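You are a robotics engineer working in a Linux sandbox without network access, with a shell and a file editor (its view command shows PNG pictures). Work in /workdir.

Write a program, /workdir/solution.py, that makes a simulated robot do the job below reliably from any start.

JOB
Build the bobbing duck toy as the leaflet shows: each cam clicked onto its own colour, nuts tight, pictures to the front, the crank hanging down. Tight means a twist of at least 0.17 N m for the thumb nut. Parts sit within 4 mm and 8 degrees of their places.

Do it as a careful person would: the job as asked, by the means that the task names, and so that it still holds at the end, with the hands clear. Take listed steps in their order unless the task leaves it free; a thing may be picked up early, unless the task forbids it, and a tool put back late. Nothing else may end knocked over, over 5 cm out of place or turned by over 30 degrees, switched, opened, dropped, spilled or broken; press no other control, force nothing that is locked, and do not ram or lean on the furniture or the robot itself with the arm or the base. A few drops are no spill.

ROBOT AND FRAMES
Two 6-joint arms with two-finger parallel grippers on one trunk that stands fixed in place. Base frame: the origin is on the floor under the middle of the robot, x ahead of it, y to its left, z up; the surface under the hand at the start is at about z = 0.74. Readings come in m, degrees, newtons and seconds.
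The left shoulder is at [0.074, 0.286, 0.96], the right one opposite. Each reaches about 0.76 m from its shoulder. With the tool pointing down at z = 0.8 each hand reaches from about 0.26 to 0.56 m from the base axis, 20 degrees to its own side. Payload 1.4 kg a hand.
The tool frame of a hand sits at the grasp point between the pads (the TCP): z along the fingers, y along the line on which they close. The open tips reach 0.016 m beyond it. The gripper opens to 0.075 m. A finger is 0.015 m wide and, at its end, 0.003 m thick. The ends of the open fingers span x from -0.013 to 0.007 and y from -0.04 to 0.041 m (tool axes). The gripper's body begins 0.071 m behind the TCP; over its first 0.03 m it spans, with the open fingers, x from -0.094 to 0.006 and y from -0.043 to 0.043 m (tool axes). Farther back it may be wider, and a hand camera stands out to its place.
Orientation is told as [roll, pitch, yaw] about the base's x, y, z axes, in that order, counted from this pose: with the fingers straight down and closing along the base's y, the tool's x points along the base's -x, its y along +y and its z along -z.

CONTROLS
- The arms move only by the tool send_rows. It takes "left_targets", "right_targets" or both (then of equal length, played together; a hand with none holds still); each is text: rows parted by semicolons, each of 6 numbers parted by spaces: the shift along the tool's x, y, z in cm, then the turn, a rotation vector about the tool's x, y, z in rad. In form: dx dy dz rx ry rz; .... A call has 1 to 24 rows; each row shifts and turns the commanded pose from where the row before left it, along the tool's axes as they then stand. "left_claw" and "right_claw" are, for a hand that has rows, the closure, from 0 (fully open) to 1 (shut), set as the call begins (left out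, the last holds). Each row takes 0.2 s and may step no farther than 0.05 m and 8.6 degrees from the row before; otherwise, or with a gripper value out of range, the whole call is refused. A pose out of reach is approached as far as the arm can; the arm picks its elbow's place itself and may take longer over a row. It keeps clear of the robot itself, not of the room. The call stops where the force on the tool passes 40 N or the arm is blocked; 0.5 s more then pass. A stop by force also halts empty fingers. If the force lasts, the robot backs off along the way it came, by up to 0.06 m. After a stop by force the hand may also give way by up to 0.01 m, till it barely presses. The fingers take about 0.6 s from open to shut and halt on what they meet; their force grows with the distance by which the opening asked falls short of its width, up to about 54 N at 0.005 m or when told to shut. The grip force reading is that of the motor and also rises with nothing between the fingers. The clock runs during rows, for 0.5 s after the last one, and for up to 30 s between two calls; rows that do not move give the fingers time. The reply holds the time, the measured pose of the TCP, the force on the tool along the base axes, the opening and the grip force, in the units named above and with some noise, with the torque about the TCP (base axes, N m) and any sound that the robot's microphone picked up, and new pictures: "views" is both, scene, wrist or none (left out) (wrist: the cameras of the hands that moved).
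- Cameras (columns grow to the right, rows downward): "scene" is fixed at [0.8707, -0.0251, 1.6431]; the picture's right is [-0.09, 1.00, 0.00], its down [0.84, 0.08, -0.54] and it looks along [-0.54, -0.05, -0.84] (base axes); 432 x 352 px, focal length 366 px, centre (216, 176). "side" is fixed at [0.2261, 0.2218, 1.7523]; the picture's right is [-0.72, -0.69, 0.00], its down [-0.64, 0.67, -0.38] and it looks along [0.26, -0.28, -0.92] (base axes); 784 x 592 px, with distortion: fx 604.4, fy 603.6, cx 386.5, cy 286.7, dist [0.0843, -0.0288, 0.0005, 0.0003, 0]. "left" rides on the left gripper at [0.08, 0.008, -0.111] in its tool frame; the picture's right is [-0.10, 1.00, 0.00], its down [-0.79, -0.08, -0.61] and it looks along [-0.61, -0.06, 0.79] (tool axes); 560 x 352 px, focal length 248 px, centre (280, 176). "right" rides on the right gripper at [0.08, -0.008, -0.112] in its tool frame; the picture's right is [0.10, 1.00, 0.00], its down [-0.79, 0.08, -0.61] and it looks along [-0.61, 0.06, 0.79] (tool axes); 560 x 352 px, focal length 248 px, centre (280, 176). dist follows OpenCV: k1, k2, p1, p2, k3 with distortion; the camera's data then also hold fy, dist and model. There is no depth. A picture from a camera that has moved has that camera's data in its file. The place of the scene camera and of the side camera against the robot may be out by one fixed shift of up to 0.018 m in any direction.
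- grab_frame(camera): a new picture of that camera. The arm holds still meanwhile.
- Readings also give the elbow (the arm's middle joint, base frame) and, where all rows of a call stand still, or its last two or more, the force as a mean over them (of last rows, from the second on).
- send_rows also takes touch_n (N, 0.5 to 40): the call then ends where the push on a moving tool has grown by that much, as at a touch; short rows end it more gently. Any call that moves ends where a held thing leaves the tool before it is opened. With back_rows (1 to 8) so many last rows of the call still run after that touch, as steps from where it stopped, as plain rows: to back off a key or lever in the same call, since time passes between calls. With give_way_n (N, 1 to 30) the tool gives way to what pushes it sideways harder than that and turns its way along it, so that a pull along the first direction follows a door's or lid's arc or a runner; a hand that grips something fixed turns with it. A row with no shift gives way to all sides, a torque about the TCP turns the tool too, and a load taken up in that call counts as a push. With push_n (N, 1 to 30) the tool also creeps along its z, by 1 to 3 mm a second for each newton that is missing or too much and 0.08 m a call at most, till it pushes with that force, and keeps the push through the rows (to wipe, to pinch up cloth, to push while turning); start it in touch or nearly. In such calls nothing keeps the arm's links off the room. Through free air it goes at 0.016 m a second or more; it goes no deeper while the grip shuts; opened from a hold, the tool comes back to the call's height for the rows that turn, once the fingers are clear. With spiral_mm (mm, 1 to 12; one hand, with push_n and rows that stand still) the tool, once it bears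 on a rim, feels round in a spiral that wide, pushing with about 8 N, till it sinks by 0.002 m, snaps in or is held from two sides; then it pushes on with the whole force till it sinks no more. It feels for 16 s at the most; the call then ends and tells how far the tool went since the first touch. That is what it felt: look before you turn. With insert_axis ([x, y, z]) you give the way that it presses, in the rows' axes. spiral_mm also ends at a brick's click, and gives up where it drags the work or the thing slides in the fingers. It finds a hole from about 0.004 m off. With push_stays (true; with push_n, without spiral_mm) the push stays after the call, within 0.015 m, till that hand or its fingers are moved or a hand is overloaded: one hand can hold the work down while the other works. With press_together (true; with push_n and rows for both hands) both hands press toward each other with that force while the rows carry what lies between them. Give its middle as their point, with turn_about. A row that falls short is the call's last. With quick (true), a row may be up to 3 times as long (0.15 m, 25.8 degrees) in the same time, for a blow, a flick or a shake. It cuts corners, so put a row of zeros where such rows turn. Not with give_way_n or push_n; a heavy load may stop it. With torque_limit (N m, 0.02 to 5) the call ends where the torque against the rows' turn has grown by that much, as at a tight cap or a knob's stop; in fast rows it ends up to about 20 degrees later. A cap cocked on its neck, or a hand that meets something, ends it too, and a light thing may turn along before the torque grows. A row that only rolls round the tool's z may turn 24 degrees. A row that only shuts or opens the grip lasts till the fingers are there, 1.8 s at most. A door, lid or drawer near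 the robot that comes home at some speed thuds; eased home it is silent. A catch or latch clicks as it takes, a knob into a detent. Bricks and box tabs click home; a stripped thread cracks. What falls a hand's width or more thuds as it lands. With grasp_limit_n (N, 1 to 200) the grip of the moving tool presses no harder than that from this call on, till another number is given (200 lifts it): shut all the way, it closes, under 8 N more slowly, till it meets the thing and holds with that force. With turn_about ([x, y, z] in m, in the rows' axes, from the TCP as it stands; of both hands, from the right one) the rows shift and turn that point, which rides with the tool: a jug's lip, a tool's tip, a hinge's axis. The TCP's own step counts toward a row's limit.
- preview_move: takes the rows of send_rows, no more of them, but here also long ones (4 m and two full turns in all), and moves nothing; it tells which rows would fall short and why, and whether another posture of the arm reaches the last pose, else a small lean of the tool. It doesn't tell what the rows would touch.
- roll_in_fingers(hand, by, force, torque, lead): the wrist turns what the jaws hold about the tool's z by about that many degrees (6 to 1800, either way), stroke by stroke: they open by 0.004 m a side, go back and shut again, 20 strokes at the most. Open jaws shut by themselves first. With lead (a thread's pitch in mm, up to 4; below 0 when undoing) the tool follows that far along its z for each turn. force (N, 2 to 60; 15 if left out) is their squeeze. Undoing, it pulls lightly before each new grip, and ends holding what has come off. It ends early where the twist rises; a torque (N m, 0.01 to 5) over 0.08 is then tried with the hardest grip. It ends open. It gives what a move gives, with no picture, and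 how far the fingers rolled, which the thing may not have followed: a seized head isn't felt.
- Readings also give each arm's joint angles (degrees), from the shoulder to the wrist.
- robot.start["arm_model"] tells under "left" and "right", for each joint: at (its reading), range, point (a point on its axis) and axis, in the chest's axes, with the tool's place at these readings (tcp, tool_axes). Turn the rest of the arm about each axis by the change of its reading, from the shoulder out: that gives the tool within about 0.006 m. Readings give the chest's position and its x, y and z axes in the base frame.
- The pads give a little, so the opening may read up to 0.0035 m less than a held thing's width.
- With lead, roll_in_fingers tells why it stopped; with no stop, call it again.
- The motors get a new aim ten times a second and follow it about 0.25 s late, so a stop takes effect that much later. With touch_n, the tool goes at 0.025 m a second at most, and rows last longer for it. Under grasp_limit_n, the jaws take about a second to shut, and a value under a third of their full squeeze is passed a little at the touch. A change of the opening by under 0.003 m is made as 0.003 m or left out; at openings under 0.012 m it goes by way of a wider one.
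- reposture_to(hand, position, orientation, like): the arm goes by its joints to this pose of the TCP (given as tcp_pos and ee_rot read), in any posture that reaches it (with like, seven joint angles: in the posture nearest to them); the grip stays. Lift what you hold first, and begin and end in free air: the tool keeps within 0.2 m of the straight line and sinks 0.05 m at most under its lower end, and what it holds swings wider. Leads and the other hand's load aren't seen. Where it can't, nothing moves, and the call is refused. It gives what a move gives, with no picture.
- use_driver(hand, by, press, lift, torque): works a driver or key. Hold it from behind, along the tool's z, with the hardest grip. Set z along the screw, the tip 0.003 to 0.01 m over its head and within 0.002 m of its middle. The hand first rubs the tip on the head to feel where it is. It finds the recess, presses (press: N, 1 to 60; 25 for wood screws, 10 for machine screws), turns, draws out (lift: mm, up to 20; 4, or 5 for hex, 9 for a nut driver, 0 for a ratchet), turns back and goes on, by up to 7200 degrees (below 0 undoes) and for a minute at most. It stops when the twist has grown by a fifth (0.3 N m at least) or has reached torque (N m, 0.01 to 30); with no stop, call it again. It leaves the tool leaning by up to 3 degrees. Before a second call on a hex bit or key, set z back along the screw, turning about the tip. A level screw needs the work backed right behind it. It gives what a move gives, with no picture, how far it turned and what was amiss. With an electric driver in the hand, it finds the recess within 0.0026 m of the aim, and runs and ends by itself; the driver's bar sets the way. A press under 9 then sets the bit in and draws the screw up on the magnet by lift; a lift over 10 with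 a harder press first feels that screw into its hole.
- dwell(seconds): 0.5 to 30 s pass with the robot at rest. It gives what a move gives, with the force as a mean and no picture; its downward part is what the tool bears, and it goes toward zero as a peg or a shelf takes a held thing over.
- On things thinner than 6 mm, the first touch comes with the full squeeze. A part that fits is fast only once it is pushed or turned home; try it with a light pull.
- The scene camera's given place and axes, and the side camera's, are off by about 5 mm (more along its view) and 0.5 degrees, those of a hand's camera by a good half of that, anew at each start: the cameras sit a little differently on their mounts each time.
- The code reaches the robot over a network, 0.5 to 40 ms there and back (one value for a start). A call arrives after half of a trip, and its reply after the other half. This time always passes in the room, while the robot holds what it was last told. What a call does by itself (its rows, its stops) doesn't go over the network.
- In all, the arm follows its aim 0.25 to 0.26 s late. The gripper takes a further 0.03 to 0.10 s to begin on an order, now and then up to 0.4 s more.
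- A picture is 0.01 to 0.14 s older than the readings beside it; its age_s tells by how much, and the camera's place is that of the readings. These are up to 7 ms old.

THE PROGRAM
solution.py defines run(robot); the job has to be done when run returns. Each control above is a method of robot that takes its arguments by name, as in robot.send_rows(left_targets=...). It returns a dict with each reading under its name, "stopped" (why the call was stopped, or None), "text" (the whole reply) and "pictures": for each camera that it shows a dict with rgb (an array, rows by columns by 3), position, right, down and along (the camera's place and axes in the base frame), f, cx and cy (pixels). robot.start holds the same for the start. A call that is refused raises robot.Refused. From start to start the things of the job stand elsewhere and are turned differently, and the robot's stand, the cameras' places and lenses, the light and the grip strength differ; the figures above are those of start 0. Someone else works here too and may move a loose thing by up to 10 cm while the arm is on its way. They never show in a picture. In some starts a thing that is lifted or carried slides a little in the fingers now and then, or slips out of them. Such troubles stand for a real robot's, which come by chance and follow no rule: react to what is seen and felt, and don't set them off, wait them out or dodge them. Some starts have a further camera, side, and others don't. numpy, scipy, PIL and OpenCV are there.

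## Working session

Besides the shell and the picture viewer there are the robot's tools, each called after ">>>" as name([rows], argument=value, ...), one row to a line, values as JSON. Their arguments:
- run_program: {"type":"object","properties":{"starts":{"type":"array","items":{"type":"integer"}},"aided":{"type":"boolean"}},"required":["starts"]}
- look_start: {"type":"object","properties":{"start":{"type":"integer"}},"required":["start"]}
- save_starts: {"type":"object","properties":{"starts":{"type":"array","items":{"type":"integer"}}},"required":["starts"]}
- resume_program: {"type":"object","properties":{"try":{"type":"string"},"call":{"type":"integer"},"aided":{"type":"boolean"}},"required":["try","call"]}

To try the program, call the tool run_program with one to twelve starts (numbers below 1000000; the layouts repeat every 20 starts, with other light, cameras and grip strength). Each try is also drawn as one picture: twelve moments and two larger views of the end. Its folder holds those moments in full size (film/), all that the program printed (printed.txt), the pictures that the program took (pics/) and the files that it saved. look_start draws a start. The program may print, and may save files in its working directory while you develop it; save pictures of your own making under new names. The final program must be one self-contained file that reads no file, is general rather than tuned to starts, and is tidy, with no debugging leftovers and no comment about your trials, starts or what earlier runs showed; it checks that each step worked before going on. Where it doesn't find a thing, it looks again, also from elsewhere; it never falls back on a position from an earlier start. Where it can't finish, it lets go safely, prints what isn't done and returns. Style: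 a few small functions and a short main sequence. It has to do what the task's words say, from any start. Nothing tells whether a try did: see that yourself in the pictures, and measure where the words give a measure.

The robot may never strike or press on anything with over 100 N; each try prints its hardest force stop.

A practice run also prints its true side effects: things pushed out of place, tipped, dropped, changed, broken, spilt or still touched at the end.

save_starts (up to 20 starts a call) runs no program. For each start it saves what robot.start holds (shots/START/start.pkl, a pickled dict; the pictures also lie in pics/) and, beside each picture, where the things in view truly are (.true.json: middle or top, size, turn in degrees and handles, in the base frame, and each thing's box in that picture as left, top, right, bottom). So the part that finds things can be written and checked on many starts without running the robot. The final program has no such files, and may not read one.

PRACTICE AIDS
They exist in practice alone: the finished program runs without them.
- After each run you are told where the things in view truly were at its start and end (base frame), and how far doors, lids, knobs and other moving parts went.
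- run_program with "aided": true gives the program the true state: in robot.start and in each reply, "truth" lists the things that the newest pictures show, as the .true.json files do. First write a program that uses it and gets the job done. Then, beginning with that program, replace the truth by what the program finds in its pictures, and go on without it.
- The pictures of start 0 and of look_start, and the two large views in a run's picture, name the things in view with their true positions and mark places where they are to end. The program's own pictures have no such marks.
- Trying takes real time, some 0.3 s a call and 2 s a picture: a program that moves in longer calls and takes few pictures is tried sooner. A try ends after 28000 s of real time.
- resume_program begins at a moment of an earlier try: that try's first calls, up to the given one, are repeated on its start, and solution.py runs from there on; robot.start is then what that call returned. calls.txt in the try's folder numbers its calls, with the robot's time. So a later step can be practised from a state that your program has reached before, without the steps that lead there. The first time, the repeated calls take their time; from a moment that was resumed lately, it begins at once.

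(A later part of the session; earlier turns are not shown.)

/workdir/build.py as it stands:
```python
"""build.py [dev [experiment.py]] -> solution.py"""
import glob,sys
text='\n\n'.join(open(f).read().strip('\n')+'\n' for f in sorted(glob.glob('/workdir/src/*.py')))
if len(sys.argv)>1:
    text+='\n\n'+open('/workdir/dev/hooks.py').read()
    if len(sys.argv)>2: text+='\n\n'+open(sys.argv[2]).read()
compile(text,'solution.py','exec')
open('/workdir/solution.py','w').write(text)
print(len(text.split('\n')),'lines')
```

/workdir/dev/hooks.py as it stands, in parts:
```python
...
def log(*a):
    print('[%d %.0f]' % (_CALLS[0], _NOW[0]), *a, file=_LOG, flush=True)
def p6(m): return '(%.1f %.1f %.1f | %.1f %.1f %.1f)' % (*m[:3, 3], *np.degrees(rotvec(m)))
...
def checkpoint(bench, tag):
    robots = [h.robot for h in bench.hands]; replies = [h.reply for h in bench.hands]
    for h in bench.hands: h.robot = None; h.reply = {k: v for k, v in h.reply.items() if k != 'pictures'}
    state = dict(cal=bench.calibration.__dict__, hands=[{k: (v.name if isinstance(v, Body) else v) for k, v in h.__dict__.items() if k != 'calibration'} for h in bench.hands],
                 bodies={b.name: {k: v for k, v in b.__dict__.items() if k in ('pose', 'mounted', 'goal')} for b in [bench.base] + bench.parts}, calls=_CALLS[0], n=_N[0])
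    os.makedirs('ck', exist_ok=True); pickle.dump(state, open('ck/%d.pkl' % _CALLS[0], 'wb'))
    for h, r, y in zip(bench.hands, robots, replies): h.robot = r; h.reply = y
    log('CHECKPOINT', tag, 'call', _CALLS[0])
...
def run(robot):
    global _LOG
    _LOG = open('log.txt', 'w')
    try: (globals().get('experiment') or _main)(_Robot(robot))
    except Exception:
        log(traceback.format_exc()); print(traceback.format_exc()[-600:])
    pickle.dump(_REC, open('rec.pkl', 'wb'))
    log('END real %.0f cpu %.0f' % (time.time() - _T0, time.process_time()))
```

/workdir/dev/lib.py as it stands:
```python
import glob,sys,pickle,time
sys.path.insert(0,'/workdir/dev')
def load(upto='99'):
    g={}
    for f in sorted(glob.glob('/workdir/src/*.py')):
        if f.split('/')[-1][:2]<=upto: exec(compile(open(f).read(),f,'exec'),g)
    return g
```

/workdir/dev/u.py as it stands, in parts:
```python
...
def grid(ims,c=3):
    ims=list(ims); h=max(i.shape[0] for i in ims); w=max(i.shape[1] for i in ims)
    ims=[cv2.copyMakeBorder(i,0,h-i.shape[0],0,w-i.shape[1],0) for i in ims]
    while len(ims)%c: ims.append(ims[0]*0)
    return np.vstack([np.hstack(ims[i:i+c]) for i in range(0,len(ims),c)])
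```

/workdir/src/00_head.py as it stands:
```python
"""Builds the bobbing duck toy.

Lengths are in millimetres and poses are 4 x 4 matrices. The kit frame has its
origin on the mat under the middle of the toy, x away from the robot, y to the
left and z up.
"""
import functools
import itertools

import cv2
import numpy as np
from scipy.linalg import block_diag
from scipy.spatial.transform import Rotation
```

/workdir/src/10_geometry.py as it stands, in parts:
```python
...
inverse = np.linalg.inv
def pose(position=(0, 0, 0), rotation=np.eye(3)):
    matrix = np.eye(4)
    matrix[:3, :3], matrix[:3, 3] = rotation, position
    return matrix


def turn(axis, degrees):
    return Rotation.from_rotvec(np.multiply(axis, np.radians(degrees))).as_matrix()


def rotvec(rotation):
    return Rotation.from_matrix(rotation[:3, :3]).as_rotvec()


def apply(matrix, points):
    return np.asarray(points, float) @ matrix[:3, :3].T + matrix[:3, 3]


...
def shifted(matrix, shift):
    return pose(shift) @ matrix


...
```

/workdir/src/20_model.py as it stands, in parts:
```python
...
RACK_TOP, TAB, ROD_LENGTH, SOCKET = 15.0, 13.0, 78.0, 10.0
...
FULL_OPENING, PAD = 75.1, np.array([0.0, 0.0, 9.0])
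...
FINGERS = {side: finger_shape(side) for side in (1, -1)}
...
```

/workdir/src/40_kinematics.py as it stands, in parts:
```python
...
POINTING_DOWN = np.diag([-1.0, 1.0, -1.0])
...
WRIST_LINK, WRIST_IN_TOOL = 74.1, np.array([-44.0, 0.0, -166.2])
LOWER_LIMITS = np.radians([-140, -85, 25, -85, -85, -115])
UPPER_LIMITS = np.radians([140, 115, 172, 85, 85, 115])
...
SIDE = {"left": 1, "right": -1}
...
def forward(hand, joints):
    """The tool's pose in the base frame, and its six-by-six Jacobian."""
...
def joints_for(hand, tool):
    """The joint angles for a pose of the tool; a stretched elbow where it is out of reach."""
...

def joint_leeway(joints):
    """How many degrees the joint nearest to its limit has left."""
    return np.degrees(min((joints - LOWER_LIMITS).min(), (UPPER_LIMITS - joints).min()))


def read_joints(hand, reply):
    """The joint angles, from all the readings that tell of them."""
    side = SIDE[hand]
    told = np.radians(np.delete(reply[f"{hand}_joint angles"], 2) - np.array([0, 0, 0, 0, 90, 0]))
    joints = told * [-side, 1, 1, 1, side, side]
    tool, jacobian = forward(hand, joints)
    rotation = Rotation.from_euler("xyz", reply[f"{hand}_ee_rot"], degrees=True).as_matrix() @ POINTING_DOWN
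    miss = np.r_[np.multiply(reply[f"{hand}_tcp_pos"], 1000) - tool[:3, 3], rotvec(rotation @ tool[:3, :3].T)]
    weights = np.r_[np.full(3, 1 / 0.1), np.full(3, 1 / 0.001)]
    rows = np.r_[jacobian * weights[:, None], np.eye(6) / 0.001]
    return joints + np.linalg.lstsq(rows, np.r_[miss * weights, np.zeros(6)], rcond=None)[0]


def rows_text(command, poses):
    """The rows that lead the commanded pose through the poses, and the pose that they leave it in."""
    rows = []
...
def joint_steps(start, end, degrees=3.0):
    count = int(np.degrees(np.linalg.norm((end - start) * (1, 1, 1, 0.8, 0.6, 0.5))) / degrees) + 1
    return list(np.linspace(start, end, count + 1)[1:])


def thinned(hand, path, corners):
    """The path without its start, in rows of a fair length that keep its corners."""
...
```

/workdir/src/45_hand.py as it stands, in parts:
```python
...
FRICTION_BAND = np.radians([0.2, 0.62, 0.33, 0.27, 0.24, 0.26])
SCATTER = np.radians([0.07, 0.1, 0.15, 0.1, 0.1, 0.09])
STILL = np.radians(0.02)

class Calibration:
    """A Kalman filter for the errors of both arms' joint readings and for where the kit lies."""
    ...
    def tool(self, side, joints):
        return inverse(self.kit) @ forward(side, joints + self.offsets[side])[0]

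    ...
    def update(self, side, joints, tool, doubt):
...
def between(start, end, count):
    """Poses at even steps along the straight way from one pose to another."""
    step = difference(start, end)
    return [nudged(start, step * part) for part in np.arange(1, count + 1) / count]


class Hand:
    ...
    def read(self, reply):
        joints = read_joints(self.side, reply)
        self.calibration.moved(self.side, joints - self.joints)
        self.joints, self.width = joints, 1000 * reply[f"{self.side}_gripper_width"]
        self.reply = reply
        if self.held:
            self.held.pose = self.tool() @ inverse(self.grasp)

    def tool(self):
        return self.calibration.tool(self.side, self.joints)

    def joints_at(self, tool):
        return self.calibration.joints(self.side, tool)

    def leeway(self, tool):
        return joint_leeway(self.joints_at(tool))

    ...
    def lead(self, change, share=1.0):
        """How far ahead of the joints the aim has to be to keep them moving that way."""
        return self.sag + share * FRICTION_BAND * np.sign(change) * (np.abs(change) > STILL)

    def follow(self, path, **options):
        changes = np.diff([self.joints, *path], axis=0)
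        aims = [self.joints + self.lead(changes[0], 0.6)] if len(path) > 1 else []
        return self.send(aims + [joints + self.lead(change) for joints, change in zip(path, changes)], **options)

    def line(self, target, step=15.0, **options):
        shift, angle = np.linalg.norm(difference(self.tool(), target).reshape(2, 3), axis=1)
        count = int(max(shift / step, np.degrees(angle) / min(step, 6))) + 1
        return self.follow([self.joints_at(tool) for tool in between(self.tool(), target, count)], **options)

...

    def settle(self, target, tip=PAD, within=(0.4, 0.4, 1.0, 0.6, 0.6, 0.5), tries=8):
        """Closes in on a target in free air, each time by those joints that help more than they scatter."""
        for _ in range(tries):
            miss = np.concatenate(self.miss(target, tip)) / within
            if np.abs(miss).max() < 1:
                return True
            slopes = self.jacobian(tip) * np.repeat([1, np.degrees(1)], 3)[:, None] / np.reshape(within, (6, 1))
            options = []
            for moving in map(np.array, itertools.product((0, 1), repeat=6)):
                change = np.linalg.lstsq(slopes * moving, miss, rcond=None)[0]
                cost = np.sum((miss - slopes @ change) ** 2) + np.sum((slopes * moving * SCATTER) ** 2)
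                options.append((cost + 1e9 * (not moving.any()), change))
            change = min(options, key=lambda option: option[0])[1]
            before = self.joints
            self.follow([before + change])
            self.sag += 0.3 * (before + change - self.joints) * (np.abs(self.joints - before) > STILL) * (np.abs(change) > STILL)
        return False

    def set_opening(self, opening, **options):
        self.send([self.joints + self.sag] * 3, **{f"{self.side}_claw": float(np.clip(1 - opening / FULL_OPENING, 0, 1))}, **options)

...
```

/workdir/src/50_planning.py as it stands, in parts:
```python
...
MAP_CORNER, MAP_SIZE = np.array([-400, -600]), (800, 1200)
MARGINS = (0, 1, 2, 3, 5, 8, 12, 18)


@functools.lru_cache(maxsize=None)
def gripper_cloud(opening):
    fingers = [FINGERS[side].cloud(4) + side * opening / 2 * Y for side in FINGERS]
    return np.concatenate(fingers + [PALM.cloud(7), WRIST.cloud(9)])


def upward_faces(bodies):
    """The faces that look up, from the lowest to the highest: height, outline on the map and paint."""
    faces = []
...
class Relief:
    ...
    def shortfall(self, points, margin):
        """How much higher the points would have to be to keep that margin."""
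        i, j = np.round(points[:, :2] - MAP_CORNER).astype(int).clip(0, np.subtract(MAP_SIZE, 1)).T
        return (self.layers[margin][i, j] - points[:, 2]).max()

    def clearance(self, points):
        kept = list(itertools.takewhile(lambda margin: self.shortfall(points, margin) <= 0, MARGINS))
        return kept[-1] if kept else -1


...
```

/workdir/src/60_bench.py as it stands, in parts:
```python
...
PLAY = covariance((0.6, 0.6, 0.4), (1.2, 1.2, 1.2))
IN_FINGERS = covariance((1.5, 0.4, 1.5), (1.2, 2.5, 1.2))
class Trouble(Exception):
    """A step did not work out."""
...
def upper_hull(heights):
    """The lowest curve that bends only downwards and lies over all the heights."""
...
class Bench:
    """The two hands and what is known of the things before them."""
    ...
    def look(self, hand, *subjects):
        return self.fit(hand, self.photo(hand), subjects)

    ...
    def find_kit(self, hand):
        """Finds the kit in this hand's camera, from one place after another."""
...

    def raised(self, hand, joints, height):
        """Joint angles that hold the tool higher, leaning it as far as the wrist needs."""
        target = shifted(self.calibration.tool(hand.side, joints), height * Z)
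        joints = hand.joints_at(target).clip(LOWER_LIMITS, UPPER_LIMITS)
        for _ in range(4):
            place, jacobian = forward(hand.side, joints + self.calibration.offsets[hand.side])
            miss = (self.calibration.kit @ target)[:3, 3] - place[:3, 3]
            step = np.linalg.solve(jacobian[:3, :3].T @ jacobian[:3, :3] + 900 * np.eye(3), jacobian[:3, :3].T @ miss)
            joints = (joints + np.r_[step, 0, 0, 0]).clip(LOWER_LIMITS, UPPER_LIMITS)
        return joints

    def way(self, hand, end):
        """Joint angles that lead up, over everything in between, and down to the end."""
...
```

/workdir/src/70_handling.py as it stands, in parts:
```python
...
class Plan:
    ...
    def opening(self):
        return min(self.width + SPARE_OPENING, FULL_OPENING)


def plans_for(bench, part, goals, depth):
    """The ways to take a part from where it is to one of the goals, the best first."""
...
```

View /workdir/runs/012_start0/look/006.jpg

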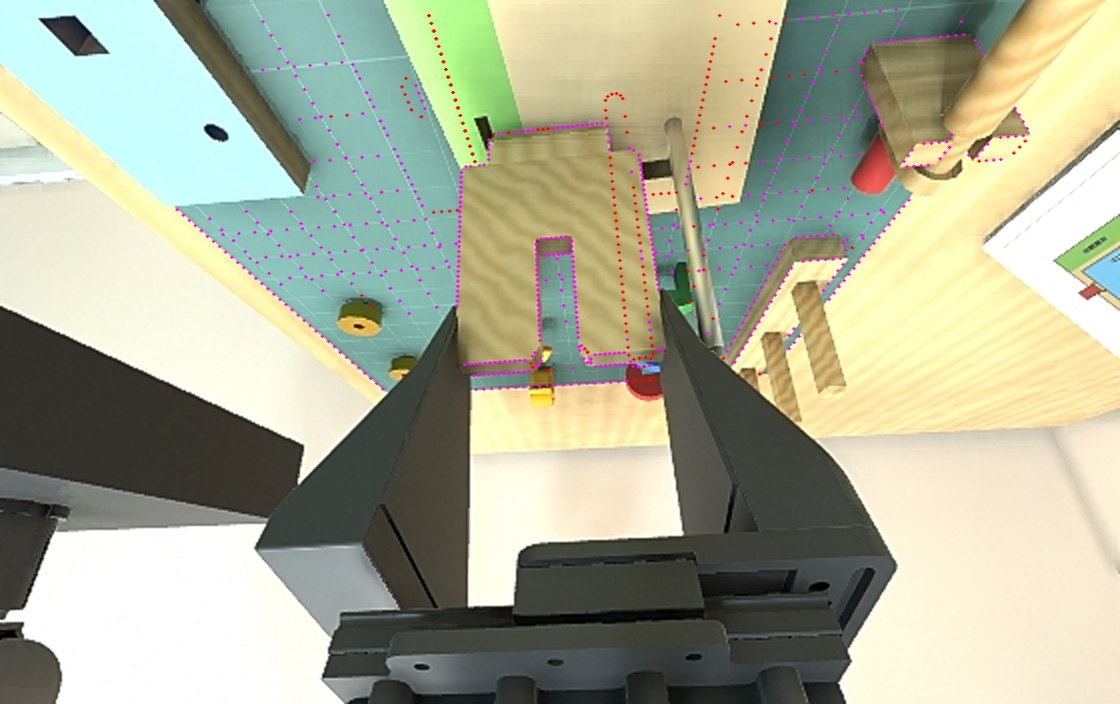

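View /workdir/runs/012_start0/film.png

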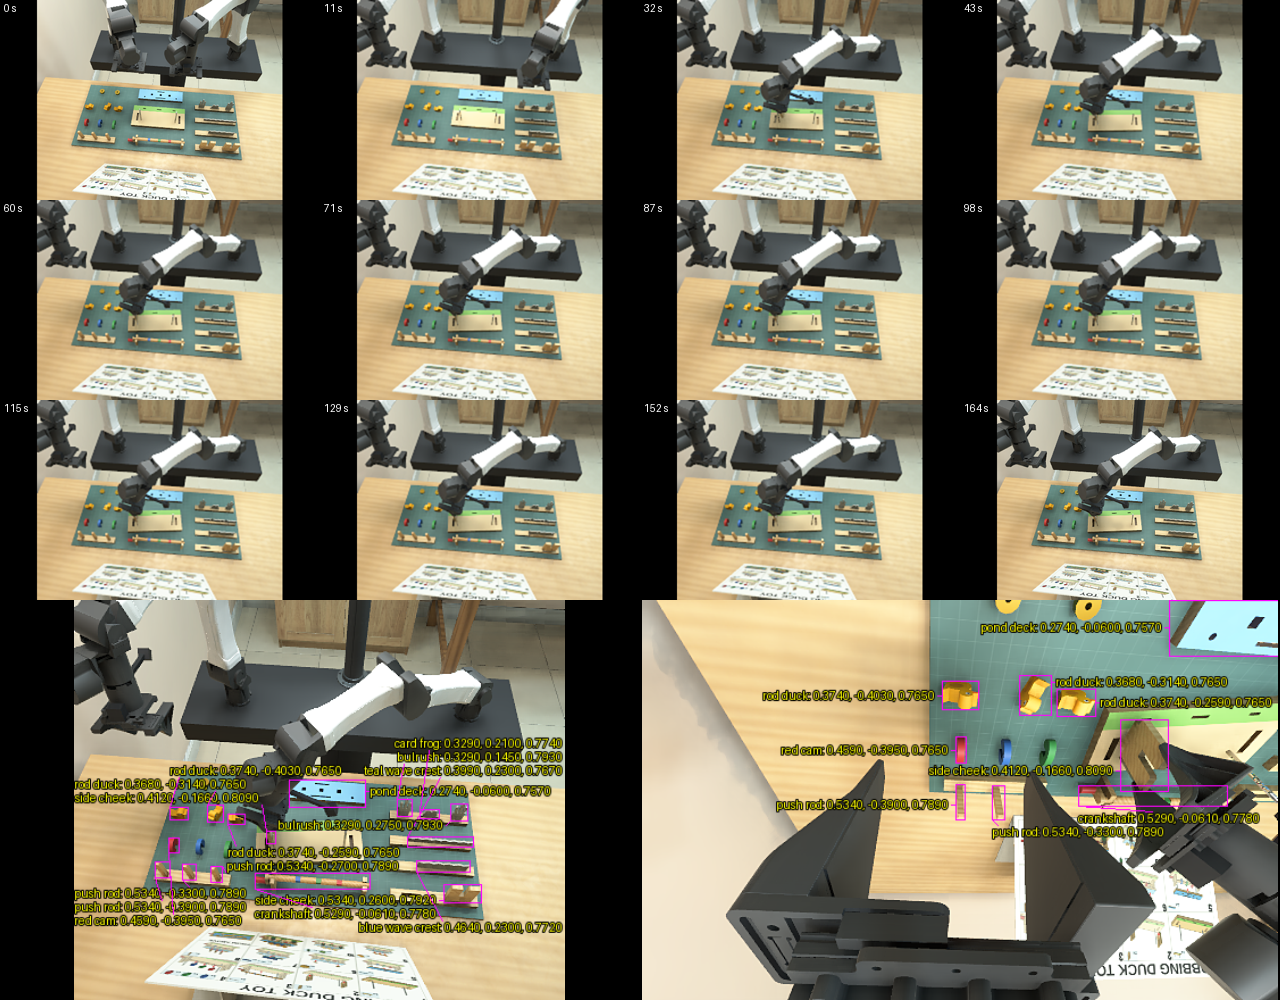

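```bash
cd /workdir && ls runs/012*/film runs/012*/pics | head -40; sed -n 15,24p runs/012*/calls.txt
```

```text
runs/012_start0/film:
00_0s.png
01_11s.png
02_32s.png
03_43s.png
04_60s.png
05_71s.png
06_87s.png
07_98s.png
08_115s.png
09_129s.png
10_152s.png
11_164s.png

runs/012_start0/pics:
000_left.json
000_left.png
000_right.json
000_right.png
000_scene.json
000_scene.png
000_side.json
000_side.png
006_left.json
006_left.png
010_left.json
010_left.png
015_left.json
015_left.png
020_left.json
020_left.png
022_left.json
022_left.png
026_left.json
026_left.png
037_left.json
037_left.png
059_left.json
059_left.png
073_left.json
15 23.1 s send_rows
16 23.8 s send_rows
17 25.9 s send_rows
18 26.6 s send_rows
19 32.5 s send_rows
20 33.5 s send_rows
21 34.2 s send_rows
22 35.8 s send_rows
23 36.6 s send_rows
24 37.5 s send_rows
```

```bash
cd /workdir && cat > tmp/t.py <<'E'
import sys; sys.path.insert(0,'dev')
from lib import *; from view import *
globals().update(load())
np.set_printoptions(precision=1,suppress=True,linewidth=200)
ims=[cv2.imread('runs/012_start0/film/'+f) for f in ('01_11s.png','02_32s.png','03_43s.png')]
print(ims[0].shape)
cv2.imwrite('tmp/a.png',grid([cv2.resize(i[140:270,120:290],None,fx=2.4,fy=2.4,interpolation=cv2.INTER_CUBIC) for i in ims]))
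R=pickle.load(open('runs/012_start0/rec.pkl','rb')); ck=pickle.load(open('runs/012_start0/ck/18.pkl','rb'))
cal=Calibration(); cal.__dict__.update(ck['cal']); g=ck['hands'][0]['grasp']
r=[r for r in R if r['call']==20][0]
for a in list(r['aims'])+[r['joints']]:
    P=cal.tool('left',a)@inverse(g); print(P[:3,3],np.degrees(rotvec(P)),np.degrees(a))
E
python3 tmp/t.py; grep -o "base [^;]*" runs/009*/log.txt | cut -c1-60
```

```text
(400, 640, 3)
[120.4 221.1  38.2] [ 0.7  0.5 89.6] [-18.1  37.9  85.1  30.6   8.9  15.9]
[119.9 200.   45.5] [ 1.6  1.  83.9] [-20.1  39.4  80.6  34.1   7.2  12.6]
[119.1 179.5  54.3] [ 2.2  1.3 78.4] [-22.   40.8  76.1  37.5   5.5   9.5]
[117.4 159.1  63. ] [ 2.7  1.5 72.9] [-23.9  42.3  71.4  41.    3.9   6.3]
[114.8 138.6  70.6] [ 3.1  1.6 67.4] [-25.8  44.   66.7  44.3   2.2   3.1]
[111.2 118.2  77. ] [ 3.4  1.7 62. ] [-27.7  45.8  61.9  47.5   0.5  -0. ]
[106.5  97.9  83.4] [ 3.6  1.8 56.5] [-29.7  47.8  56.9  50.8  -1.1  -3.2]
[101.   77.7  89.7] [ 3.7  1.8 51. ] [-31.6  50.   51.5  54.3  -2.8  -6.4]
[94.4 57.6 95.8] [ 3.7  1.8 45.5] [-33.5  52.5  45.5  58.   -4.4  -9.5]
[ 86.7  37.8 102. ] [ 3.7  1.7 40. ] [-35.4  55.5  38.5  62.2  -6.1 -12.7]
[ 78.1  18.2 108. ] [ 3.5  1.6 34.6] [-37.3  59.5  29.4  67.6  -7.7 -15.9]
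[65.6 14.5 99.1] [ 5.4  3.  31.8] [-38.3  62.7  24.7  71.6  -8.6 -17.5]
[49.2 20.9 82.8] [ 8.6  5.4 30.4] [-38.7  64.2  25.   74.   -9.  -18.3]
[33.6 27.  69.4] [11.6  7.6 28.9] [-39.2  65.7  25.   76.4  -9.4 -19. ]
[18.5 13.8 67.3] [11.7  8.  23.5] [-41.1  65.9  25.   77.  -11.  -22.2]
[ 3.1  0.9 65.9] [11.6  8.2 18.1] [-43.   66.1  25.   77.7 -12.7 -25.4]
[-12.5 -11.7  65.1] [11.3  8.5 12.8] [-44.9  66.2  25.   78.3 -14.3 -28.5]
[-27.  -25.5  61.8] [10.8  8.5  7.4] [-46.8  66.6  25.   78.4 -16.  -31.7]
[-42.  -39.   58.8] [10.2  8.5  2.1] [-48.8  67.   25.   78.5 -17.7 -34.9]
[-49.6 -45.7  57.5] [ 9.8  8.5 -0.5] [-49.7  67.2  25.   78.6 -18.5 -36.5]
[-45.8 -46.4  62.7] [9.3 7.9 0. ] [-49.5  66.5  25.   78.3 -18.2 -36.2]
[-38.6 -54.8  38.8] [8.7 7.4 0. ] [-49.5  69.3  25.   74.8 -18.2 -36.2]
[-29.8 -64.9  15.3] [7.7 6.5 0. ] [-49.5  72.   25.   70.6 -18.2 -36.2]
[-13.4 -84.1  35.2] [3.3 2.8 0. ] [-49.5  68.7  27.8  65.5 -18.2 -36.2]
[   1.  -100.8   47.5] [-0.3 -0.4  0. ] [-49.5  66.6  30.2  60.3 -18.2 -36.2]
[ -4.  -93.1  38.9] [1.3 1.2 0.4] [-49.4  68.3  28.3  62.8 -18.3 -36. ]
base 0.98/373 (-0.2 0.1 0.0 | -0.0 -0.0 -0.0) 0.4s
base 0.98/343 (-0.1 -0.1 0.0 | 0.0 -0.0 0.0) 0.3s
base 0.98/413 (0.1 0.1 0.0 | 0.0 -0.0 -0.0) 0.3s
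base 0.98/399 (-0.0 -0.0 0.0 | -0.0 -0.0 -0.0) 0.2s
base 0.98/415 (0.0 0.0 0.0 | -0.0 -0.0 -0.0) 0.2s
base 0.98/405 (-0.0 0.0 0.0 | -0.0 -0.0 0.0) 0.2s
base 0.93/243 (0.1 -0.1 0.0 | 0.0 0.0 0.0) 0.2s
base 0.90/254 (-0.0 0.2 0.0 | -0.0 -0.0 -0.0) 0.2s
base 0.94/234 (-0.0 -0.1 0.0 | -0.0 0.0 0.0) 0.2s
base 0.89/269 (-0.1 -0.1 -0.0 | 0.0 0.0 -0.0) 0.1s
base 0.05/54 (-1.0 -0.6 0.0 | 0.0 -0.0 0.1) 0.2s
base 0.00/0 (4.5 25.5 -0.0 | 0.0 -0.0 0.2) 0.2s
base 0.00/0 (-3.2 65511.1 -0.2 | 0.0 -0.0 0.0) 0.1s
```

View /workdir/tmp/a.png

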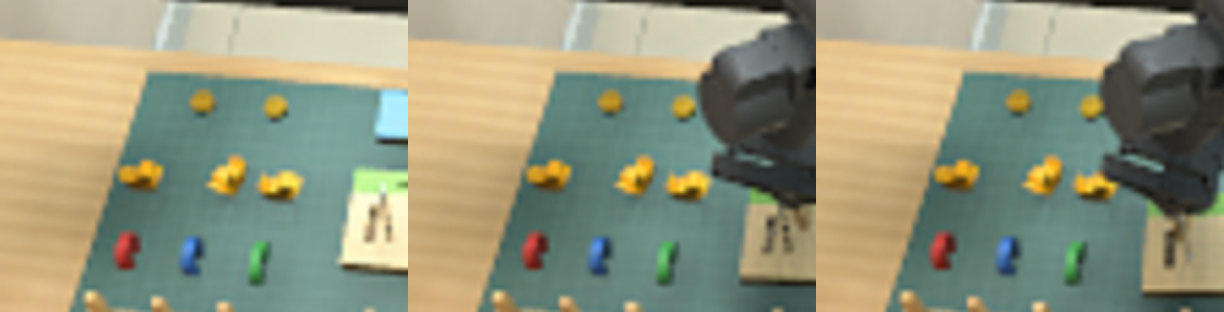

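```bash
cd /workdir && cat > tmp/t.py <<'E'
import sys; sys.path.insert(0,'dev')
from lib import *
globals().update(load())
np.set_printoptions(precision=2,suppress=True,linewidth=200)
R=pickle.load(open('runs/012_start0/rec.pkl','rb'))
E=[];T=[]
for r in R:
    if r['side']!='left' or not r['ok']: continue
    P,J=forward('left',r['joints']); J[:3]/=1000
    E.append(r['aims'][-1]-r['joints']); T.append(J.T@np.r_[r['force'],r['torque']])
E=np.array(E);T=np.array(T)
for j in range(6):
    k,c=np.polyfit(E[:,j],T[:,j],1); print(j,'K',k,'c',c,'res',np.std(T[:,j]-k*E[:,j]-c),'range',np.degrees(E[:,j].std()))
for r in R:
    if 22<=r['call']<=47: print(r['call'],len(r['aims']),'aim-before',np.degrees(r['aims'][-1]-r['before']),'moved',np.degrees(r['joints']-r['before']))
E
python3 tmp/t.py
```

```text
0 K -44.04079937148105 c 0.032512659919745 res 0.38220552989955026 range 0.0799396084019916
1 K -31.213220598314837 c -0.5862059521649977 res 1.1877384529310606 range 0.6895873910086404
2 K -4.2035017466183415 c -0.40364336002349815 res 1.2899182992386362 range 1.2560298620646475
3 K -1.2281891158670235 c -0.13033839917143203 res 1.1227445568914471 range 1.0493559265251398
4 K 1.5937097587139644 c -0.022638065554091574 res 0.1101358374474341 range 0.28796777221981046
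5 K 3.12201311934453 c 0.004572621741088565 res 0.12812786649337607 range 0.2147131971742345
22 3 aim-before [ 0.34 -2.59  4.97 -5.56 -0.78  0.69] moved [ 0.11 -1.88  4.14 -3.66 -0.6   0.91]
23 1 aim-before [ 0.    0.    0.   -1.45  0.07 -0.94] moved [-0.04  0.26 -0.59  0.28 -0.07 -0.4 ]
24 1 aim-before [ 0.    0.78  0.   -1.94  0.58 -0.09] moved [-0.08  0.23 -0.25 -0.11  0.11  0.15]
25 1 aim-before [ 0.   -0.02  0.   -1.97  0.68 -0.56] moved [ 0.04 -0.03  0.5  -1.05  0.02 -0.07]
26 1 aim-before [ 0.   -0.8   0.   -1.27  0.61 -0.13] moved [ 0.03 -0.01 -1.18  0.24 -0.03  0.  ]
27 1 aim-before [ 0.    1.03  0.   -0.29  0.2  -0.97] moved [ 0.    0.19  0.49  0.   -0.03 -0.49]
28 1 aim-before [ 0.    0.05  0.   -0.88  0.56 -0.16] moved [-0.04 -0.17  0.43 -0.39  0.01  0.09]
29 1 aim-before [ 0.    0.05  0.   -0.88  0.75  0.44] moved [-0.03 -0.64  1.6  -1.16  0.03  0.28]
30 1 aim-before [ 0.    0.05  0.   -0.88  0.91  0.32] moved [-0.11  0.39 -1.03  0.65  0.45  0.24]
31 1 aim-before [ 0.11 -0.33  1.03 -1.53  0.47  0.09] moved [0. 0. 0. 0. 0. 0.]
32 1 aim-before [ 0.    0.05  0.   -0.88  0.27  0.33] moved [-0.01 -0.08  0.15 -0.16 -0.06  0.35]
33 1 aim-before [ 0.    0.05  0.   -0.42  0.27 -0.98] moved [ 0.04  0.63 -1.41  0.89 -0.08 -0.7 ]
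34 1 aim-before [ 0.    0.05  0.   -0.59  0.27  0.33] moved [-0.15 -0.49  0.96 -0.5   0.15  0.45]
35 1 aim-before [ 0.    0.05  0.   -0.39  0.27 -1.22] moved [-0.01  0.07 -0.52  0.12  0.1  -0.83]
36 1 aim-before [ 0.    0.9   0.   -0.22  0.27  0.38] moved [ 0.01  0.29  0.04  0.06 -0.02  0.3 ]
37 1 aim-before [ 0.    0.03  0.   -0.27  0.27 -0.19] moved [ 0.   -0.07  0.29 -0.14  0.03 -0.02]
38 1 aim-before [ 0.    0.03  0.   -0.65  0.27  0.45] moved [-0.04 -0.61  1.54 -1.24 -0.08  0.49]
39 1 aim-before [ 0.   -0.89  0.    0.16  0.27 -1.27] moved [ 0.03  0.08 -0.83  0.99 -0.03 -0.99]
40 1 aim-before [ 0.    0.68  0.   -0.78  0.27  0.36] moved [ 0.01 -0.05  0.59 -0.78  0.    0.36]
41 1 aim-before [ 0.   -0.02  0.   -0.2   0.27 -0.19] moved [-0.02 -0.27  0.63 -0.38  0.03 -0.03]
42 1 aim-before [ 0.   -0.79  0.    0.05  0.27 -0.19] moved [ 0.03  0.   -0.01  0.08 -0.04 -0.02]
43 1 aim-before [ 0.   -0.02  0.   -0.02  0.27 -0.19] moved [-0.05 -0.53  1.14 -0.76  0.    0.05]
44 1 aim-before [ 0.   -0.82  0.    0.37  0.64 -0.19] moved [-0.07  0.07 -0.95  1.01  0.54 -0.04]
45 1 aim-before [ 0.    0.68  0.   -0.41 -0.34 -0.19] moved [ 0.09 -0.02  0.71 -0.56 -0.16 -0.02]
46 1 aim-before [ 0.   -0.04  0.   -0.41 -0.42 -0.19] moved [-0.07  0.18 -0.53  0.18 -0.06 -0.22]
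47 1 aim-before [ 0.   -0.04  0.   -0.41  0.05  0.8 ] moved [ 0.   -0.4   1.15 -0.95  0.07  0.41]
```

```bash
cd /workdir && cat > exp/e3.py <<'E'
def experiment(robot):
    h='right'; D={}; cmd=[None]
    def rec(tag,r,q):
        D.setdefault(tag,[]).append(np.r_[q,read_joints(h,r),r['right_ft_force'],r['right_wrist_torque'],r['time']]); pickle.dump(D,open('rec.pkl','wb'))
    def rep(q,tag):
        cmd[0]=forward(h,q)[0]; a=Rotation.from_matrix(cmd[0][:3,:3]@POINTING_DOWN).as_euler('xyz',degrees=True)
        rec(tag,robot.reposture_to(hand=h,position=list(cmd[0][:3,3]/1000),orientation=list(a)),q)
    def send(qs,tag,**kw):
        rows,cmd[0]=rows_text(cmd[0],[forward(h,q)[0] for q in qs]); rec(tag,robot.send_rows(right_targets=rows,**kw),joints_for(h,cmd[0]))
    for name,T in (('near',pose((410,-150,930),turn(Y,-15)@POINTING_DOWN)),('far',pose((560,-150,930),turn(Y,-20)@POINTING_DOWN))):
        q0=joints_for(h,T); rep(q0,'x')
        V=list(np.arange(1,11)*.2)+list(2-np.arange(1,15)*.2)
        for v in V: rep(q0+np.radians(v),name+' rep')
        for k in range(4): send([joints_for(h,cmd[0])]*2,name+' still')
        if name=='near':
            for k in range(30): send([q0+np.radians(k*.5)],name+' rows')
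            rep(q0,'x')
            for k in range(16): send([q0+np.radians(k*.8+i*.1) for i in range(8)],name+' rows8')
E
python3 build.py dev exp/e3.py
```

```text
1242 lines
```

>>> run_program(starts=[0])

```text
start 0: the program ran to its end; ended at 104 s after 105 calls; force stops 0; side effects: none; picture: runs/013_start0/film.png
truly, at the start (base frame, m): side cheek middle [0.534, 0.26, 0.792], turned -90.0 degrees; side cheek middle [0.534, 0.16, 0.792], turned -90.0 degrees; crankshaft middle [0.529, -0.061, 0.778], turned -90.0 degrees; pond deck middle [0.274, -0.06, 0.757], turned -90.0 degrees; push rod middle [0.534, -0.27, 0.789], turned -90.0 degrees; rod duck middle [0.374, -0.259, 0.765], turned -90.0 degrees; push rod middle [0.534, -0.33, 0.789], turned -90.0 degrees; rod duck middle [0.368, -0.314, 0.765], turned 160.0 degrees; push rod middle [0.534, -0.39, 0.789], turned -90.0 degrees; rod duck middle [0.374, -0.403, 0.765], turned -90.0 degrees; teal wave crest middle [0.399, 0.23, 0.767], turned -90.0 degrees; blue wave crest middle [0.464, 0.23, 0.772], turned -90.0 degrees; bulrush middle [0.329, 0.275, 0.793], turned -90.0 degrees; bulrush middle [0.329, 0.145, 0.793], turned -90.0 degrees; card frog middle [0.329, 0.21, 0.774], turned -90.0 degrees; red cam middle [0.459, -0.395, 0.765], turned -90.0 degrees
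truly, at the end (base frame, m): side cheek middle [0.534, 0.26, 0.792], turned -90.0 degrees; side cheek middle [0.534, 0.16, 0.792], turned -90.0 degrees; crankshaft middle [0.529, -0.06, 0.778], turned -90.0 degrees; pond deck middle [0.274, -0.06, 0.757], turned -90.0 degrees; push rod middle [0.534, -0.27, 0.789], turned -90.0 degrees; rod duck middle [0.374, -0.259, 0.765], turned -90.0 degrees; push rod middle [0.534, -0.33, 0.789], turned -90.0 degrees; rod duck middle [0.368, -0.314, 0.765], turned 160.0 degrees; push rod middle [0.534, -0.39, 0.789], turned -90.0 degrees; rod duck middle [0.374, -0.403, 0.765], turned -90.0 degrees; teal wave crest middle [0.399, 0.23, 0.767], turned -90.0 degrees; blue wave crest middle [0.464, 0.23, 0.772], turned -90.0 degrees; bulrush middle [0.329, 0.275, 0.793], turned -90.0 degrees; bulrush middle [0.329, 0.145, 0.793], turned -90.0 degrees; card frog middle [0.329, 0.21, 0.774], turned -90.0 degrees; red cam middle [0.459, -0.395, 0.765], turned -90.0 degrees
```

```bash
cd /workdir && cat > tmp/t.py <<'E'
import sys; sys.path.insert(0,'dev')
from lib import *
globals().update(load('49'))
np.set_printoptions(precision=2,suppress=True,linewidth=200)
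D=pickle.load(open('runs/013_start0/rec.pkl','rb'))
for k,a in D.items():
    a=np.array(a); e=a[:,:6]-a[:,6:12]; print(k)
    if 'rep' in k or 'still' in k:
        for r,x in list(zip(a,e))[::1 if 'near' in k else 2]: print('  ',np.degrees(x),r[-1])
    if 'rows' in k:
        e=e[4:]; print(np.degrees(e.mean(0)),np.degrees(e.std(0)))
        c=np.array([forward('right',r[6:12])[1]@x for r,x in zip(a[4:],e-e.mean(0))]); c[:,3:]=np.degrees(c[:,3:]); print('cart',c.std(0)); print(np.corrcoef(c.T)); print('auto',[round(np.corrcoef(c[1:,i],c[:-1,i])[0,1],2) for i in range(6)])
E
python3 tmp/t.py
```

```text
Traceback (most recent call last):
  File "/workdir/tmp/t.py", line 6, in <module>
    for k,a in D.items():
               ^^^^^^^
AttributeError: 'list' object has no attribute 'items'
```

```bash
cd /workdir && sed -i "s/open('rec.pkl', 'wb')/open('sends.pkl', 'wb')/" dev/hooks.py && python3 build.py dev exp/e3.py && sed -i 's/013_start0/014_start0/' tmp/t.py
```

```text
1242 lines
```

>>> run_program(starts=[0])

```text
start 0: the program ran to its end; ended at 105 s after 105 calls; force stops 0; side effects: none; picture: runs/014_start0/film.png
truly, at the start (base frame, m): side cheek middle [0.534, 0.26, 0.792], turned -90.0 degrees; side cheek middle [0.534, 0.16, 0.792], turned -90.0 degrees; crankshaft middle [0.529, -0.061, 0.778], turned -90.0 degrees; pond deck middle [0.274, -0.06, 0.757], turned -90.0 degrees; push rod middle [0.534, -0.27, 0.789], turned -90.0 degrees; rod duck middle [0.374, -0.259, 0.765], turned -90.0 degrees; push rod middle [0.534, -0.33, 0.789], turned -90.0 degrees; rod duck middle [0.368, -0.314, 0.765], turned 160.0 degrees; push rod middle [0.534, -0.39, 0.789], turned -90.0 degrees; rod duck middle [0.374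, -0.403, 0.765], turned -90.0 degrees; teal wave crest middle [0.399, 0.23, 0.767], turned -90.0 degrees; blue wave crest middle [0.464, 0.23, 0.772], turned -90.0 degrees; bulrush middle [0.329, 0.275, 0.793], turned -90.0 degrees; bulrush middle [0.329, 0.145, 0.793], turned -90.0 degrees; card frog middle [0.329, 0.21, 0.774], turned -90.0 degrees; red cam middle [0.459, -0.395, 0.765], turned -90.0 degrees
truly, at the end (base frame, m): side cheek middle [0.534, 0.26, 0.792], turned -90.0 degrees; side cheek middle [0.534, 0.16, 0.792], turned -90.0 degrees; crankshaft middle [0.529, -0.06, 0.778], turned -90.0 degrees; pond deck middle [0.274, -0.06, 0.757], turned -90.0 degrees; push rod middle [0.534, -0.27, 0.789], turned -90.0 degrees; rod duck middle [0.374, -0.259, 0.765], turned -90.0 degrees; push rod middle [0.534, -0.33, 0.789], turned -90.0 degrees; rod duck middle [0.368, -0.314, 0.765], turned 160.0 degrees; push rod middle [0.534, -0.39, 0.789], turned -90.0 degrees; rod duck middle [0.374, -0.403, 0.765], turned -90.0 degrees; teal wave crest middle [0.399, 0.23, 0.767], turned -90.0 degrees; blue wave crest middle [0.464, 0.23, 0.772], turned -90.0 degrees; bulrush middle [0.329, 0.275, 0.793], turned -90.0 degrees; bulrush middle [0.329, 0.145, 0.793], turned -90.0 degrees; card frog middle [0.329, 0.21, 0.774], turned -90.0 degrees; red cam middle [0.459, -0.395, 0.765], turned -90.0 degrees
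```

```bash
cd /workdir && python3 tmp/t.py
```

```text
x
near rep
   [-0.05  0.34 -0.07 -0.18 -0.19  0.19] 1.7
   [-0.04  0.5   0.09  0.09  0.06  0.39] 2.5
   [0.12 0.53 0.23 0.21 0.17 0.48] 3.2
   [0.07 0.44 0.31 0.08 0.34 0.49] 4.0
   [0.23 0.51 0.31 0.17 0.14 0.28] 4.7
   [ 0.08  0.41  0.33 -0.01  0.34  0.25] 5.5
   [0.2  0.24 0.12 0.04 0.13 0.18] 6.2
   [ 0.3   0.47  0.25  0.24  0.23 -0.02] 7.0
   [0.33 0.63 0.21 0.3  0.27 0.28] 7.7
   [0.15 0.58 0.12 0.31 0.25 0.19] 8.4
   [ 0.13  0.26 -0.08 -0.02  0.05  0.01] 9.2
   [-0.04  0.05 -0.13 -0.16 -0.09 -0.11] 9.9
   [-0.18 -0.1  -0.36 -0.02 -0.18 -0.31] 10.7
   [-0.32 -0.36 -0.36 -0.18 -0.27 -0.09] 11.4
   [-0.29 -0.55 -0.46 -0.3  -0.14 -0.11] 12.2
   [-0.15 -0.61 -0.26 -0.11 -0.03 -0.22] 12.9
   [-0.14 -0.65 -0.36 -0.14 -0.25 -0.24] 13.7
   [-0.26 -0.77 -0.5  -0.15 -0.04 -0.09] 14.4
   [-0.22 -0.7  -0.45 -0.19 -0.24 -0.2 ] 15.2
   [-0.15 -0.6  -0.41 -0.09 -0.32 -0.13] 15.9
   [-0.25 -0.72 -0.08 -0.32 -0.35 -0.36] 16.7
   [-0.2  -0.82 -0.24 -0.33 -0.24 -0.25] 17.4
   [-0.18 -0.54 -0.37 -0.23 -0.34 -0.21] 18.2
   [-0.36 -0.65 -0.59 -0.11 -0.03 -0.1 ] 18.9
near still
   [-0.34 -0.64 -0.6  -0.1  -0.07 -0.11] 19.9
   [-0.34 -0.64 -0.58 -0.1  -0.07 -0.12] 20.8
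   [-0.33 -0.63 -0.58 -0.11 -0.06 -0.12] 21.8
   [-0.32 -0.64 -0.57 -0.1  -0.06 -0.13] 22.7
near rows
[0.29 0.51 0.21 0.2  0.3  0.23] [0.11 0.17 0.19 0.15 0.12 0.14]
cart [1.15 0.45 0.57 0.14 0.27 0.15]
[[ 1.    0.36  0.54  0.56 -0.88 -0.55]
 [ 0.36  1.    0.17  0.19 -0.28 -0.28]
 [ 0.54  0.17  1.    0.39 -0.6  -0.06]
 [ 0.56  0.19  0.39  1.   -0.54 -0.25]
 [-0.88 -0.28 -0.6  -0.54  1.    0.47]
 [-0.55 -0.28 -0.06 -0.25  0.47  1.  ]]
auto [np.float64(0.2), np.float64(0.28), np.float64(0.0), np.float64(-0.18), np.float64(-0.3), np.float64(0.05)]
near rows8
[ 0.36  0.34  0.34 -0.14 -0.05  0.11] [0.1  0.17 0.17 0.17 0.16 0.16]
cart [0.74 0.55 0.33 0.15 0.26 0.12]
[[ 1.    0.4   0.24  0.24 -0.74 -0.21]
 [ 0.4   1.    0.32  0.24 -0.33 -0.16]
 [ 0.24  0.32  1.    0.38 -0.41  0.45]
 [ 0.24  0.24  0.38  1.   -0.07 -0.09]
 [-0.74 -0.33 -0.41 -0.07  1.    0.3 ]
 [-0.21 -0.16  0.45 -0.09  0.3   1.  ]]
auto [np.float64(-0.38), np.float64(-0.2), np.float64(0.14), np.float64(0.05), np.float64(0.14), np.float64(0.45)]
far rep
   [ 0.    0.6  -0.4   0.49 -0.1  -0.11] 83.7
   [ 0.28  0.39  0.27 -0.15  0.23  0.22] 85.2
   [ 0.16  0.36  0.39 -0.09  0.37  0.1 ] 86.7
   [ 0.22  0.81 -0.99  0.76  0.39  0.18] 88.2
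   [ 0.31  0.31 -0.5   0.24  0.19  0.2 ] 89.7
   [-0.02  0.03  0.17  0.01  0.19  0.02] 91.2
   [-0.18 -0.31 -0.33  0.01 -0.09 -0.22] 92.7
   [-0.22 -0.46 -0.12  0.   -0.28 -0.01] 94.2
   [-0.29 -0.95  0.8  -0.77 -0.05 -0.11] 95.7
   [-0.26 -1.12  0.03 -0.45 -0.1  -0.21] 97.2
   [-0.21 -0.06 -0.71  0.41 -0.22 -0.22] 98.7
   [-0.17 -0.33 -0.4   0.11 -0.51 -0.3 ] 100.2
far still
   [-0.18 -0.34 -0.08  0.05 -0.14 -0.21] 101.9
   [-0.18 -0.33 -0.07  0.05 -0.14 -0.21] 103.8
```

```bash
cd /workdir && python3 - <<'E'
s=open('src/40_kinematics.py').read()
s=s.replace("LOWER_LIMITS = np.radians([-140, -85, 25, -85, -85, -115])","LOWER_LIMITS = np.radians([-140, -85, 34, -85, -85, -115])")
a=s.index('def joint_leeway'); b=s.index('def read_joints')
s=s[:a]+'''def joint_leeway(joints):
    """How many degrees the joint nearest to its limit has left; those of an opening elbow count for little."""
    return np.degrees(min(((joints - LOWER_LIMITS) * (1, 1, 0.3, 1, 1, 1)).min(), (UPPER_LIMITS - joints).min()))


def raised(hand, joints, height):
    """Joint angles that hold the tool higher, and otherwise as nearly the same as their limits allow."""
    target = shifted(forward(hand, joints)[0], height * Z)
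    exact = joints_for(hand, target)
    joints = exact.clip(LOWER_LIMITS, UPPER_LIMITS)
    weights = np.array([0.2, 0.2, 1, 60, 60, 60])
    for _ in range(0 if joint_leeway(exact) >= 0 else 5):
        place, jacobian = forward(hand, joints)
        miss = np.r_[target[:3, 3] - place[:3, 3], rotvec(target[:3, :3] @ place[:3, :3].T)]
        joints = joints + lsq_linear(np.r_[jacobian * weights[:, None], 10 * np.eye(6)], np.r_[miss * weights, np.zeros(6)],
                                     (LOWER_LIMITS - joints, UPPER_LIMITS - joints), "bvls").x
    return joints


'''+s[b:]
open('src/40_kinematics.py','w').write(s)
s=open('src/00_head.py').read()
s=s.replace("from scipy.spatial","from scipy.optimize import lsq_linear\nfrom scipy.spatial")
open('src/00_head.py','w').write(s)
s=open('src/50_planning.py').read()
s=s.replace("MARGINS = (0, 1, 2, 3, 5, 8, 12, 18)","MARGINS = (0, 1, 2, 3, 5, 7, 10, 14)\nROOMY = MARGINS[-1]\nWAYS_OUT = [Z] + [turn(Z, heading) @ turn(Y, lean) @ Z for lean in (25, 50) for heading in range(0, 360, 45)]")
open('src/50_planning.py','w').write(s)
s=open('src/60_bench.py').read()
a=s.index('    def raised(self')
s=s[:a]+'''    def way_out(self, hand, tool, relief):
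        """The nearest pose with room all round, along a straight way that never gets tighter."""
        points = apply(tool, hand.cloud())
        first = relief.clearance(points)
        best, shift = (first, 0), np.zeros(3)
        for direction in WAYS_OUT:
            room = first
            for distance in range(5, 200, 5):
                cost = distance * (1 if direction is Z else 1.6)
                before, room = room, relief.clearance(points + distance * direction)
                if (ROOMY, -cost) <= best or room < before or hand.leeway(shifted(tool, distance * direction)) < -1:
                    break
                if (room, -cost) > best:
                    best, shift = (room, -cost), distance * direction
        return shifted(tool, shift)

    def way_over(self, hand, start, end, relief):
        """Joint angles that lead up from the start, over everything in between, and down to the end."""
        route = [start] + joint_steps(start, end, 1.5)
        lifts = np.zeros(len(route))
        for _ in range(6):
            path = [raised(hand.side, joints, lift) for joints, lift in zip(route, lifts)]
            short = [relief.shortfall(apply(self.calibration.tool(hand.side, joints), hand.cloud()), ROOMY) for joints in path]
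            if max(short) < 1:
                break
            lifts = upper_hull(lifts + np.maximum(short, 0))
        rise, sink = ([raised(hand.side, route[k], lift) for lift in np.arange(0, lifts[k], 15)] for k in (0, -1))
        return rise + path + sink[::-1], (len(rise), len(rise) + len(path) - 1)

    def travel(self, hand, joints, relief):
        """Moves out of where the hand is, and over everything to the joint angles."""
        out = self.way_out(hand, hand.tool(), relief)
        leaving = [hand.joints] + [hand.joints_at(tool) for tool in between(hand.tool(), out, 8)]
        path, corners = self.way_over(hand, leaving[-1], joints, relief)
        corners = [len(leaving) + i for i in (0, *corners)]
        if not hand.follow(thinned(hand.side, leaving + path, corners)):
            raise Trouble(f"the {hand.side} arm was stopped: {hand.reply['stopped']}")

    def come_near(self, hand, target):
        """Brings a hand to the nearest roomy place by a target, with the other hand out of the way."""
        for other in self.hands:
            if other is not hand:
                self.park(other)
        relief = self.relief(hand.held)
        self.travel(hand, hand.joints_at(self.way_out(hand, target, relief)), relief)

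    def park(self, hand):
        rest = joints_for(hand.side, pose((300, 420 * SIDE[hand.side], 990), turn(Y, -10) @ POINTING_DOWN))
        if np.abs(hand.joints - rest).max() > 0.1:
            self.travel(hand, rest, self.relief(hand.held))
'''
open('src/60_bench.py','w').write(s)
s=open('src/45_hand.py').read()
a=s.index('    def settle('); b=s.index('    def set_opening')
s=s[:a]+'''    def settle(self, target, tip=PAD, within=0.7, tries=8):
        """Closes in on a target in free air, and learns meanwhile how far the arm sags."""
        for _ in range(tries):
            shift, angles = self.miss(target, tip)
            if np.linalg.norm(shift * (1, 1, 0.5)) < within and np.linalg.norm(angles) < within + 0.2:
                return True
            before, wanted = self.joints, self.joints_at(target)
            change = (wanted - before) * (np.abs(wanted - before) > 0.3 * FRICTION_BAND)
            self.follow([before + change])
            self.sag += 0.35 * (before + change - self.joints).clip(-FRICTION_BAND, FRICTION_BAND) * (change != 0)
        return False

    def cloud(self):
        """Points all over the gripper and what it holds."""
        points = gripper_cloud(round(self.width))
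        return np.r_[points, apply(inverse(self.grasp), cloud_of(self.held.shape))] if self.held else points

'''+s[b:]
s=s.replace("SCATTER = np.radians([0.07, 0.1, 0.15, 0.1, 0.1, 0.09])\n","")
open('src/45_hand.py','w').write(s)
s=open('src/50_planning.py').read()
s=s.replace('''@functools.lru_cache(maxsize=None)
def gripper_cloud(opening):
    fingers = [FINGERS[side].cloud(4) + side''','''@functools.lru_cache(maxsize=None)
def cloud_of(shape):
    return shape.cloud(4)


@functools.lru_cache(maxsize=None)
def gripper_cloud(opening):
    fingers = [cloud_of(FINGERS[side]) + side''')
open('src/50_planning.py','w').write(s)
E
cat > exp/e4.py <<'E'
def near(b,h,tf,*subjects):
    b.come_near(h,tf()); b.look(h,*subjects)
    while np.linalg.norm(h.miss(tf(),PAD)[0])>45:
        h.line(between(h.tool(),tf(),2)[0]); b.look(h,*subjects)
    h.line(tf(),8)
def pick(b,p,plan,force=40):
    h=plan.hand
    h.set_opening(plan.opening())
    near(b,h,lambda:shifted(p.pose@plan.grasp,14*Z),(p,PLAY)); b.look(h,(p,PLAY)); T=p.pose@plan.grasp
    h.line(T,6); log('at grasp',*h.miss(T,PAD)); h.settle(T); log('settled',*h.miss(T,PAD))
    h.set_opening(0,grasp_limit_n=force); log('width',h.width,h.reply[h.side+'_finger_force'])
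    b.look(h,(p,PLAY))
    h.held,h.grasp=p,inverse(p.pose)@h.tool()
    h.line(shifted(h.tool(),20*Z),5); log('lifted width',h.width)
    b.look(h,(p,IN_FINGERS))
def experiment(robot):
    b=Bench(robot); L,R=b.hands
    b.park(R); b.find_kit(L)
    p=b.parts[1]; t=time.process_time()
    plan=plans_for(b,p,[b.base.pose@p.goal@s for s in p.symmetries],p.depth)[0]; log('plan',plan.hand.side,p6(plan.grasp),plan.width,p6(plan.goal),time.process_time()-t)
    h=plan.hand; pick(b,p,plan); checkpoint(b,'held')
    rel=inverse(b.base.pose)@plan.goal
    def target(up,off=(0,0)): return b.base.pose@pose((*off,up))@rel@h.grasp
    def tip(): return apply(inverse(h.grasp),(0,0,-TAB))
    def where():
        P=inverse(b.base.pose)@p.pose; return '%s %s'%(apply(P,(0,0,-TAB))-apply(rel,(0,0,-TAB)),np.degrees(rotvec(P[:3,:3]@rel[:3,:3].T)))
    near(b,h,lambda:target(p.depth+5),(p,IN_FINGERS)); log('hover',where())
    log(h.settle(target(p.depth+3),tip()),where()); b.look(h,(p,IN_FINGERS*.1)); log(where()); checkpoint(b,'hover')
    for off in ((0,0),(0,0),(0,0),(0,1),(0,-1),(1,0),(-1,0),(0,2),(0,-2),(2,0),(-2,0),(0,4)):
        ok=h.settle(target(p.depth+2,off),tip(),0.5); log('TRY',off,ok,where())
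        T0=h.tool(); q0=h.joints
        h.line(shifted(T0,-6*Z),2); log('  down 6',where())
        h.send([h.joints_at(shifted(T0,-12*Z))+h.lead(h.joints_at(shifted(T0,-12*Z))-q0)]*2); log('  down 12',where())
        if off==(0,4):
            for d in ((0,0,-20),(0,0,-30),(8,0,-30),(-8,0,-30),(0,8,-30),(0,-8,-30),(0,0,-40)): h.send([h.joints_at(shifted(T0,d))]*3); log('  down',d,where(),h.reply['left_ft_force'])
        h.line(target(p.depth+4),4); b.look(h,(p,IN_FINGERS*.1))
E
python3 build.py dev exp/e4.py
```

```text
1287 lines
```

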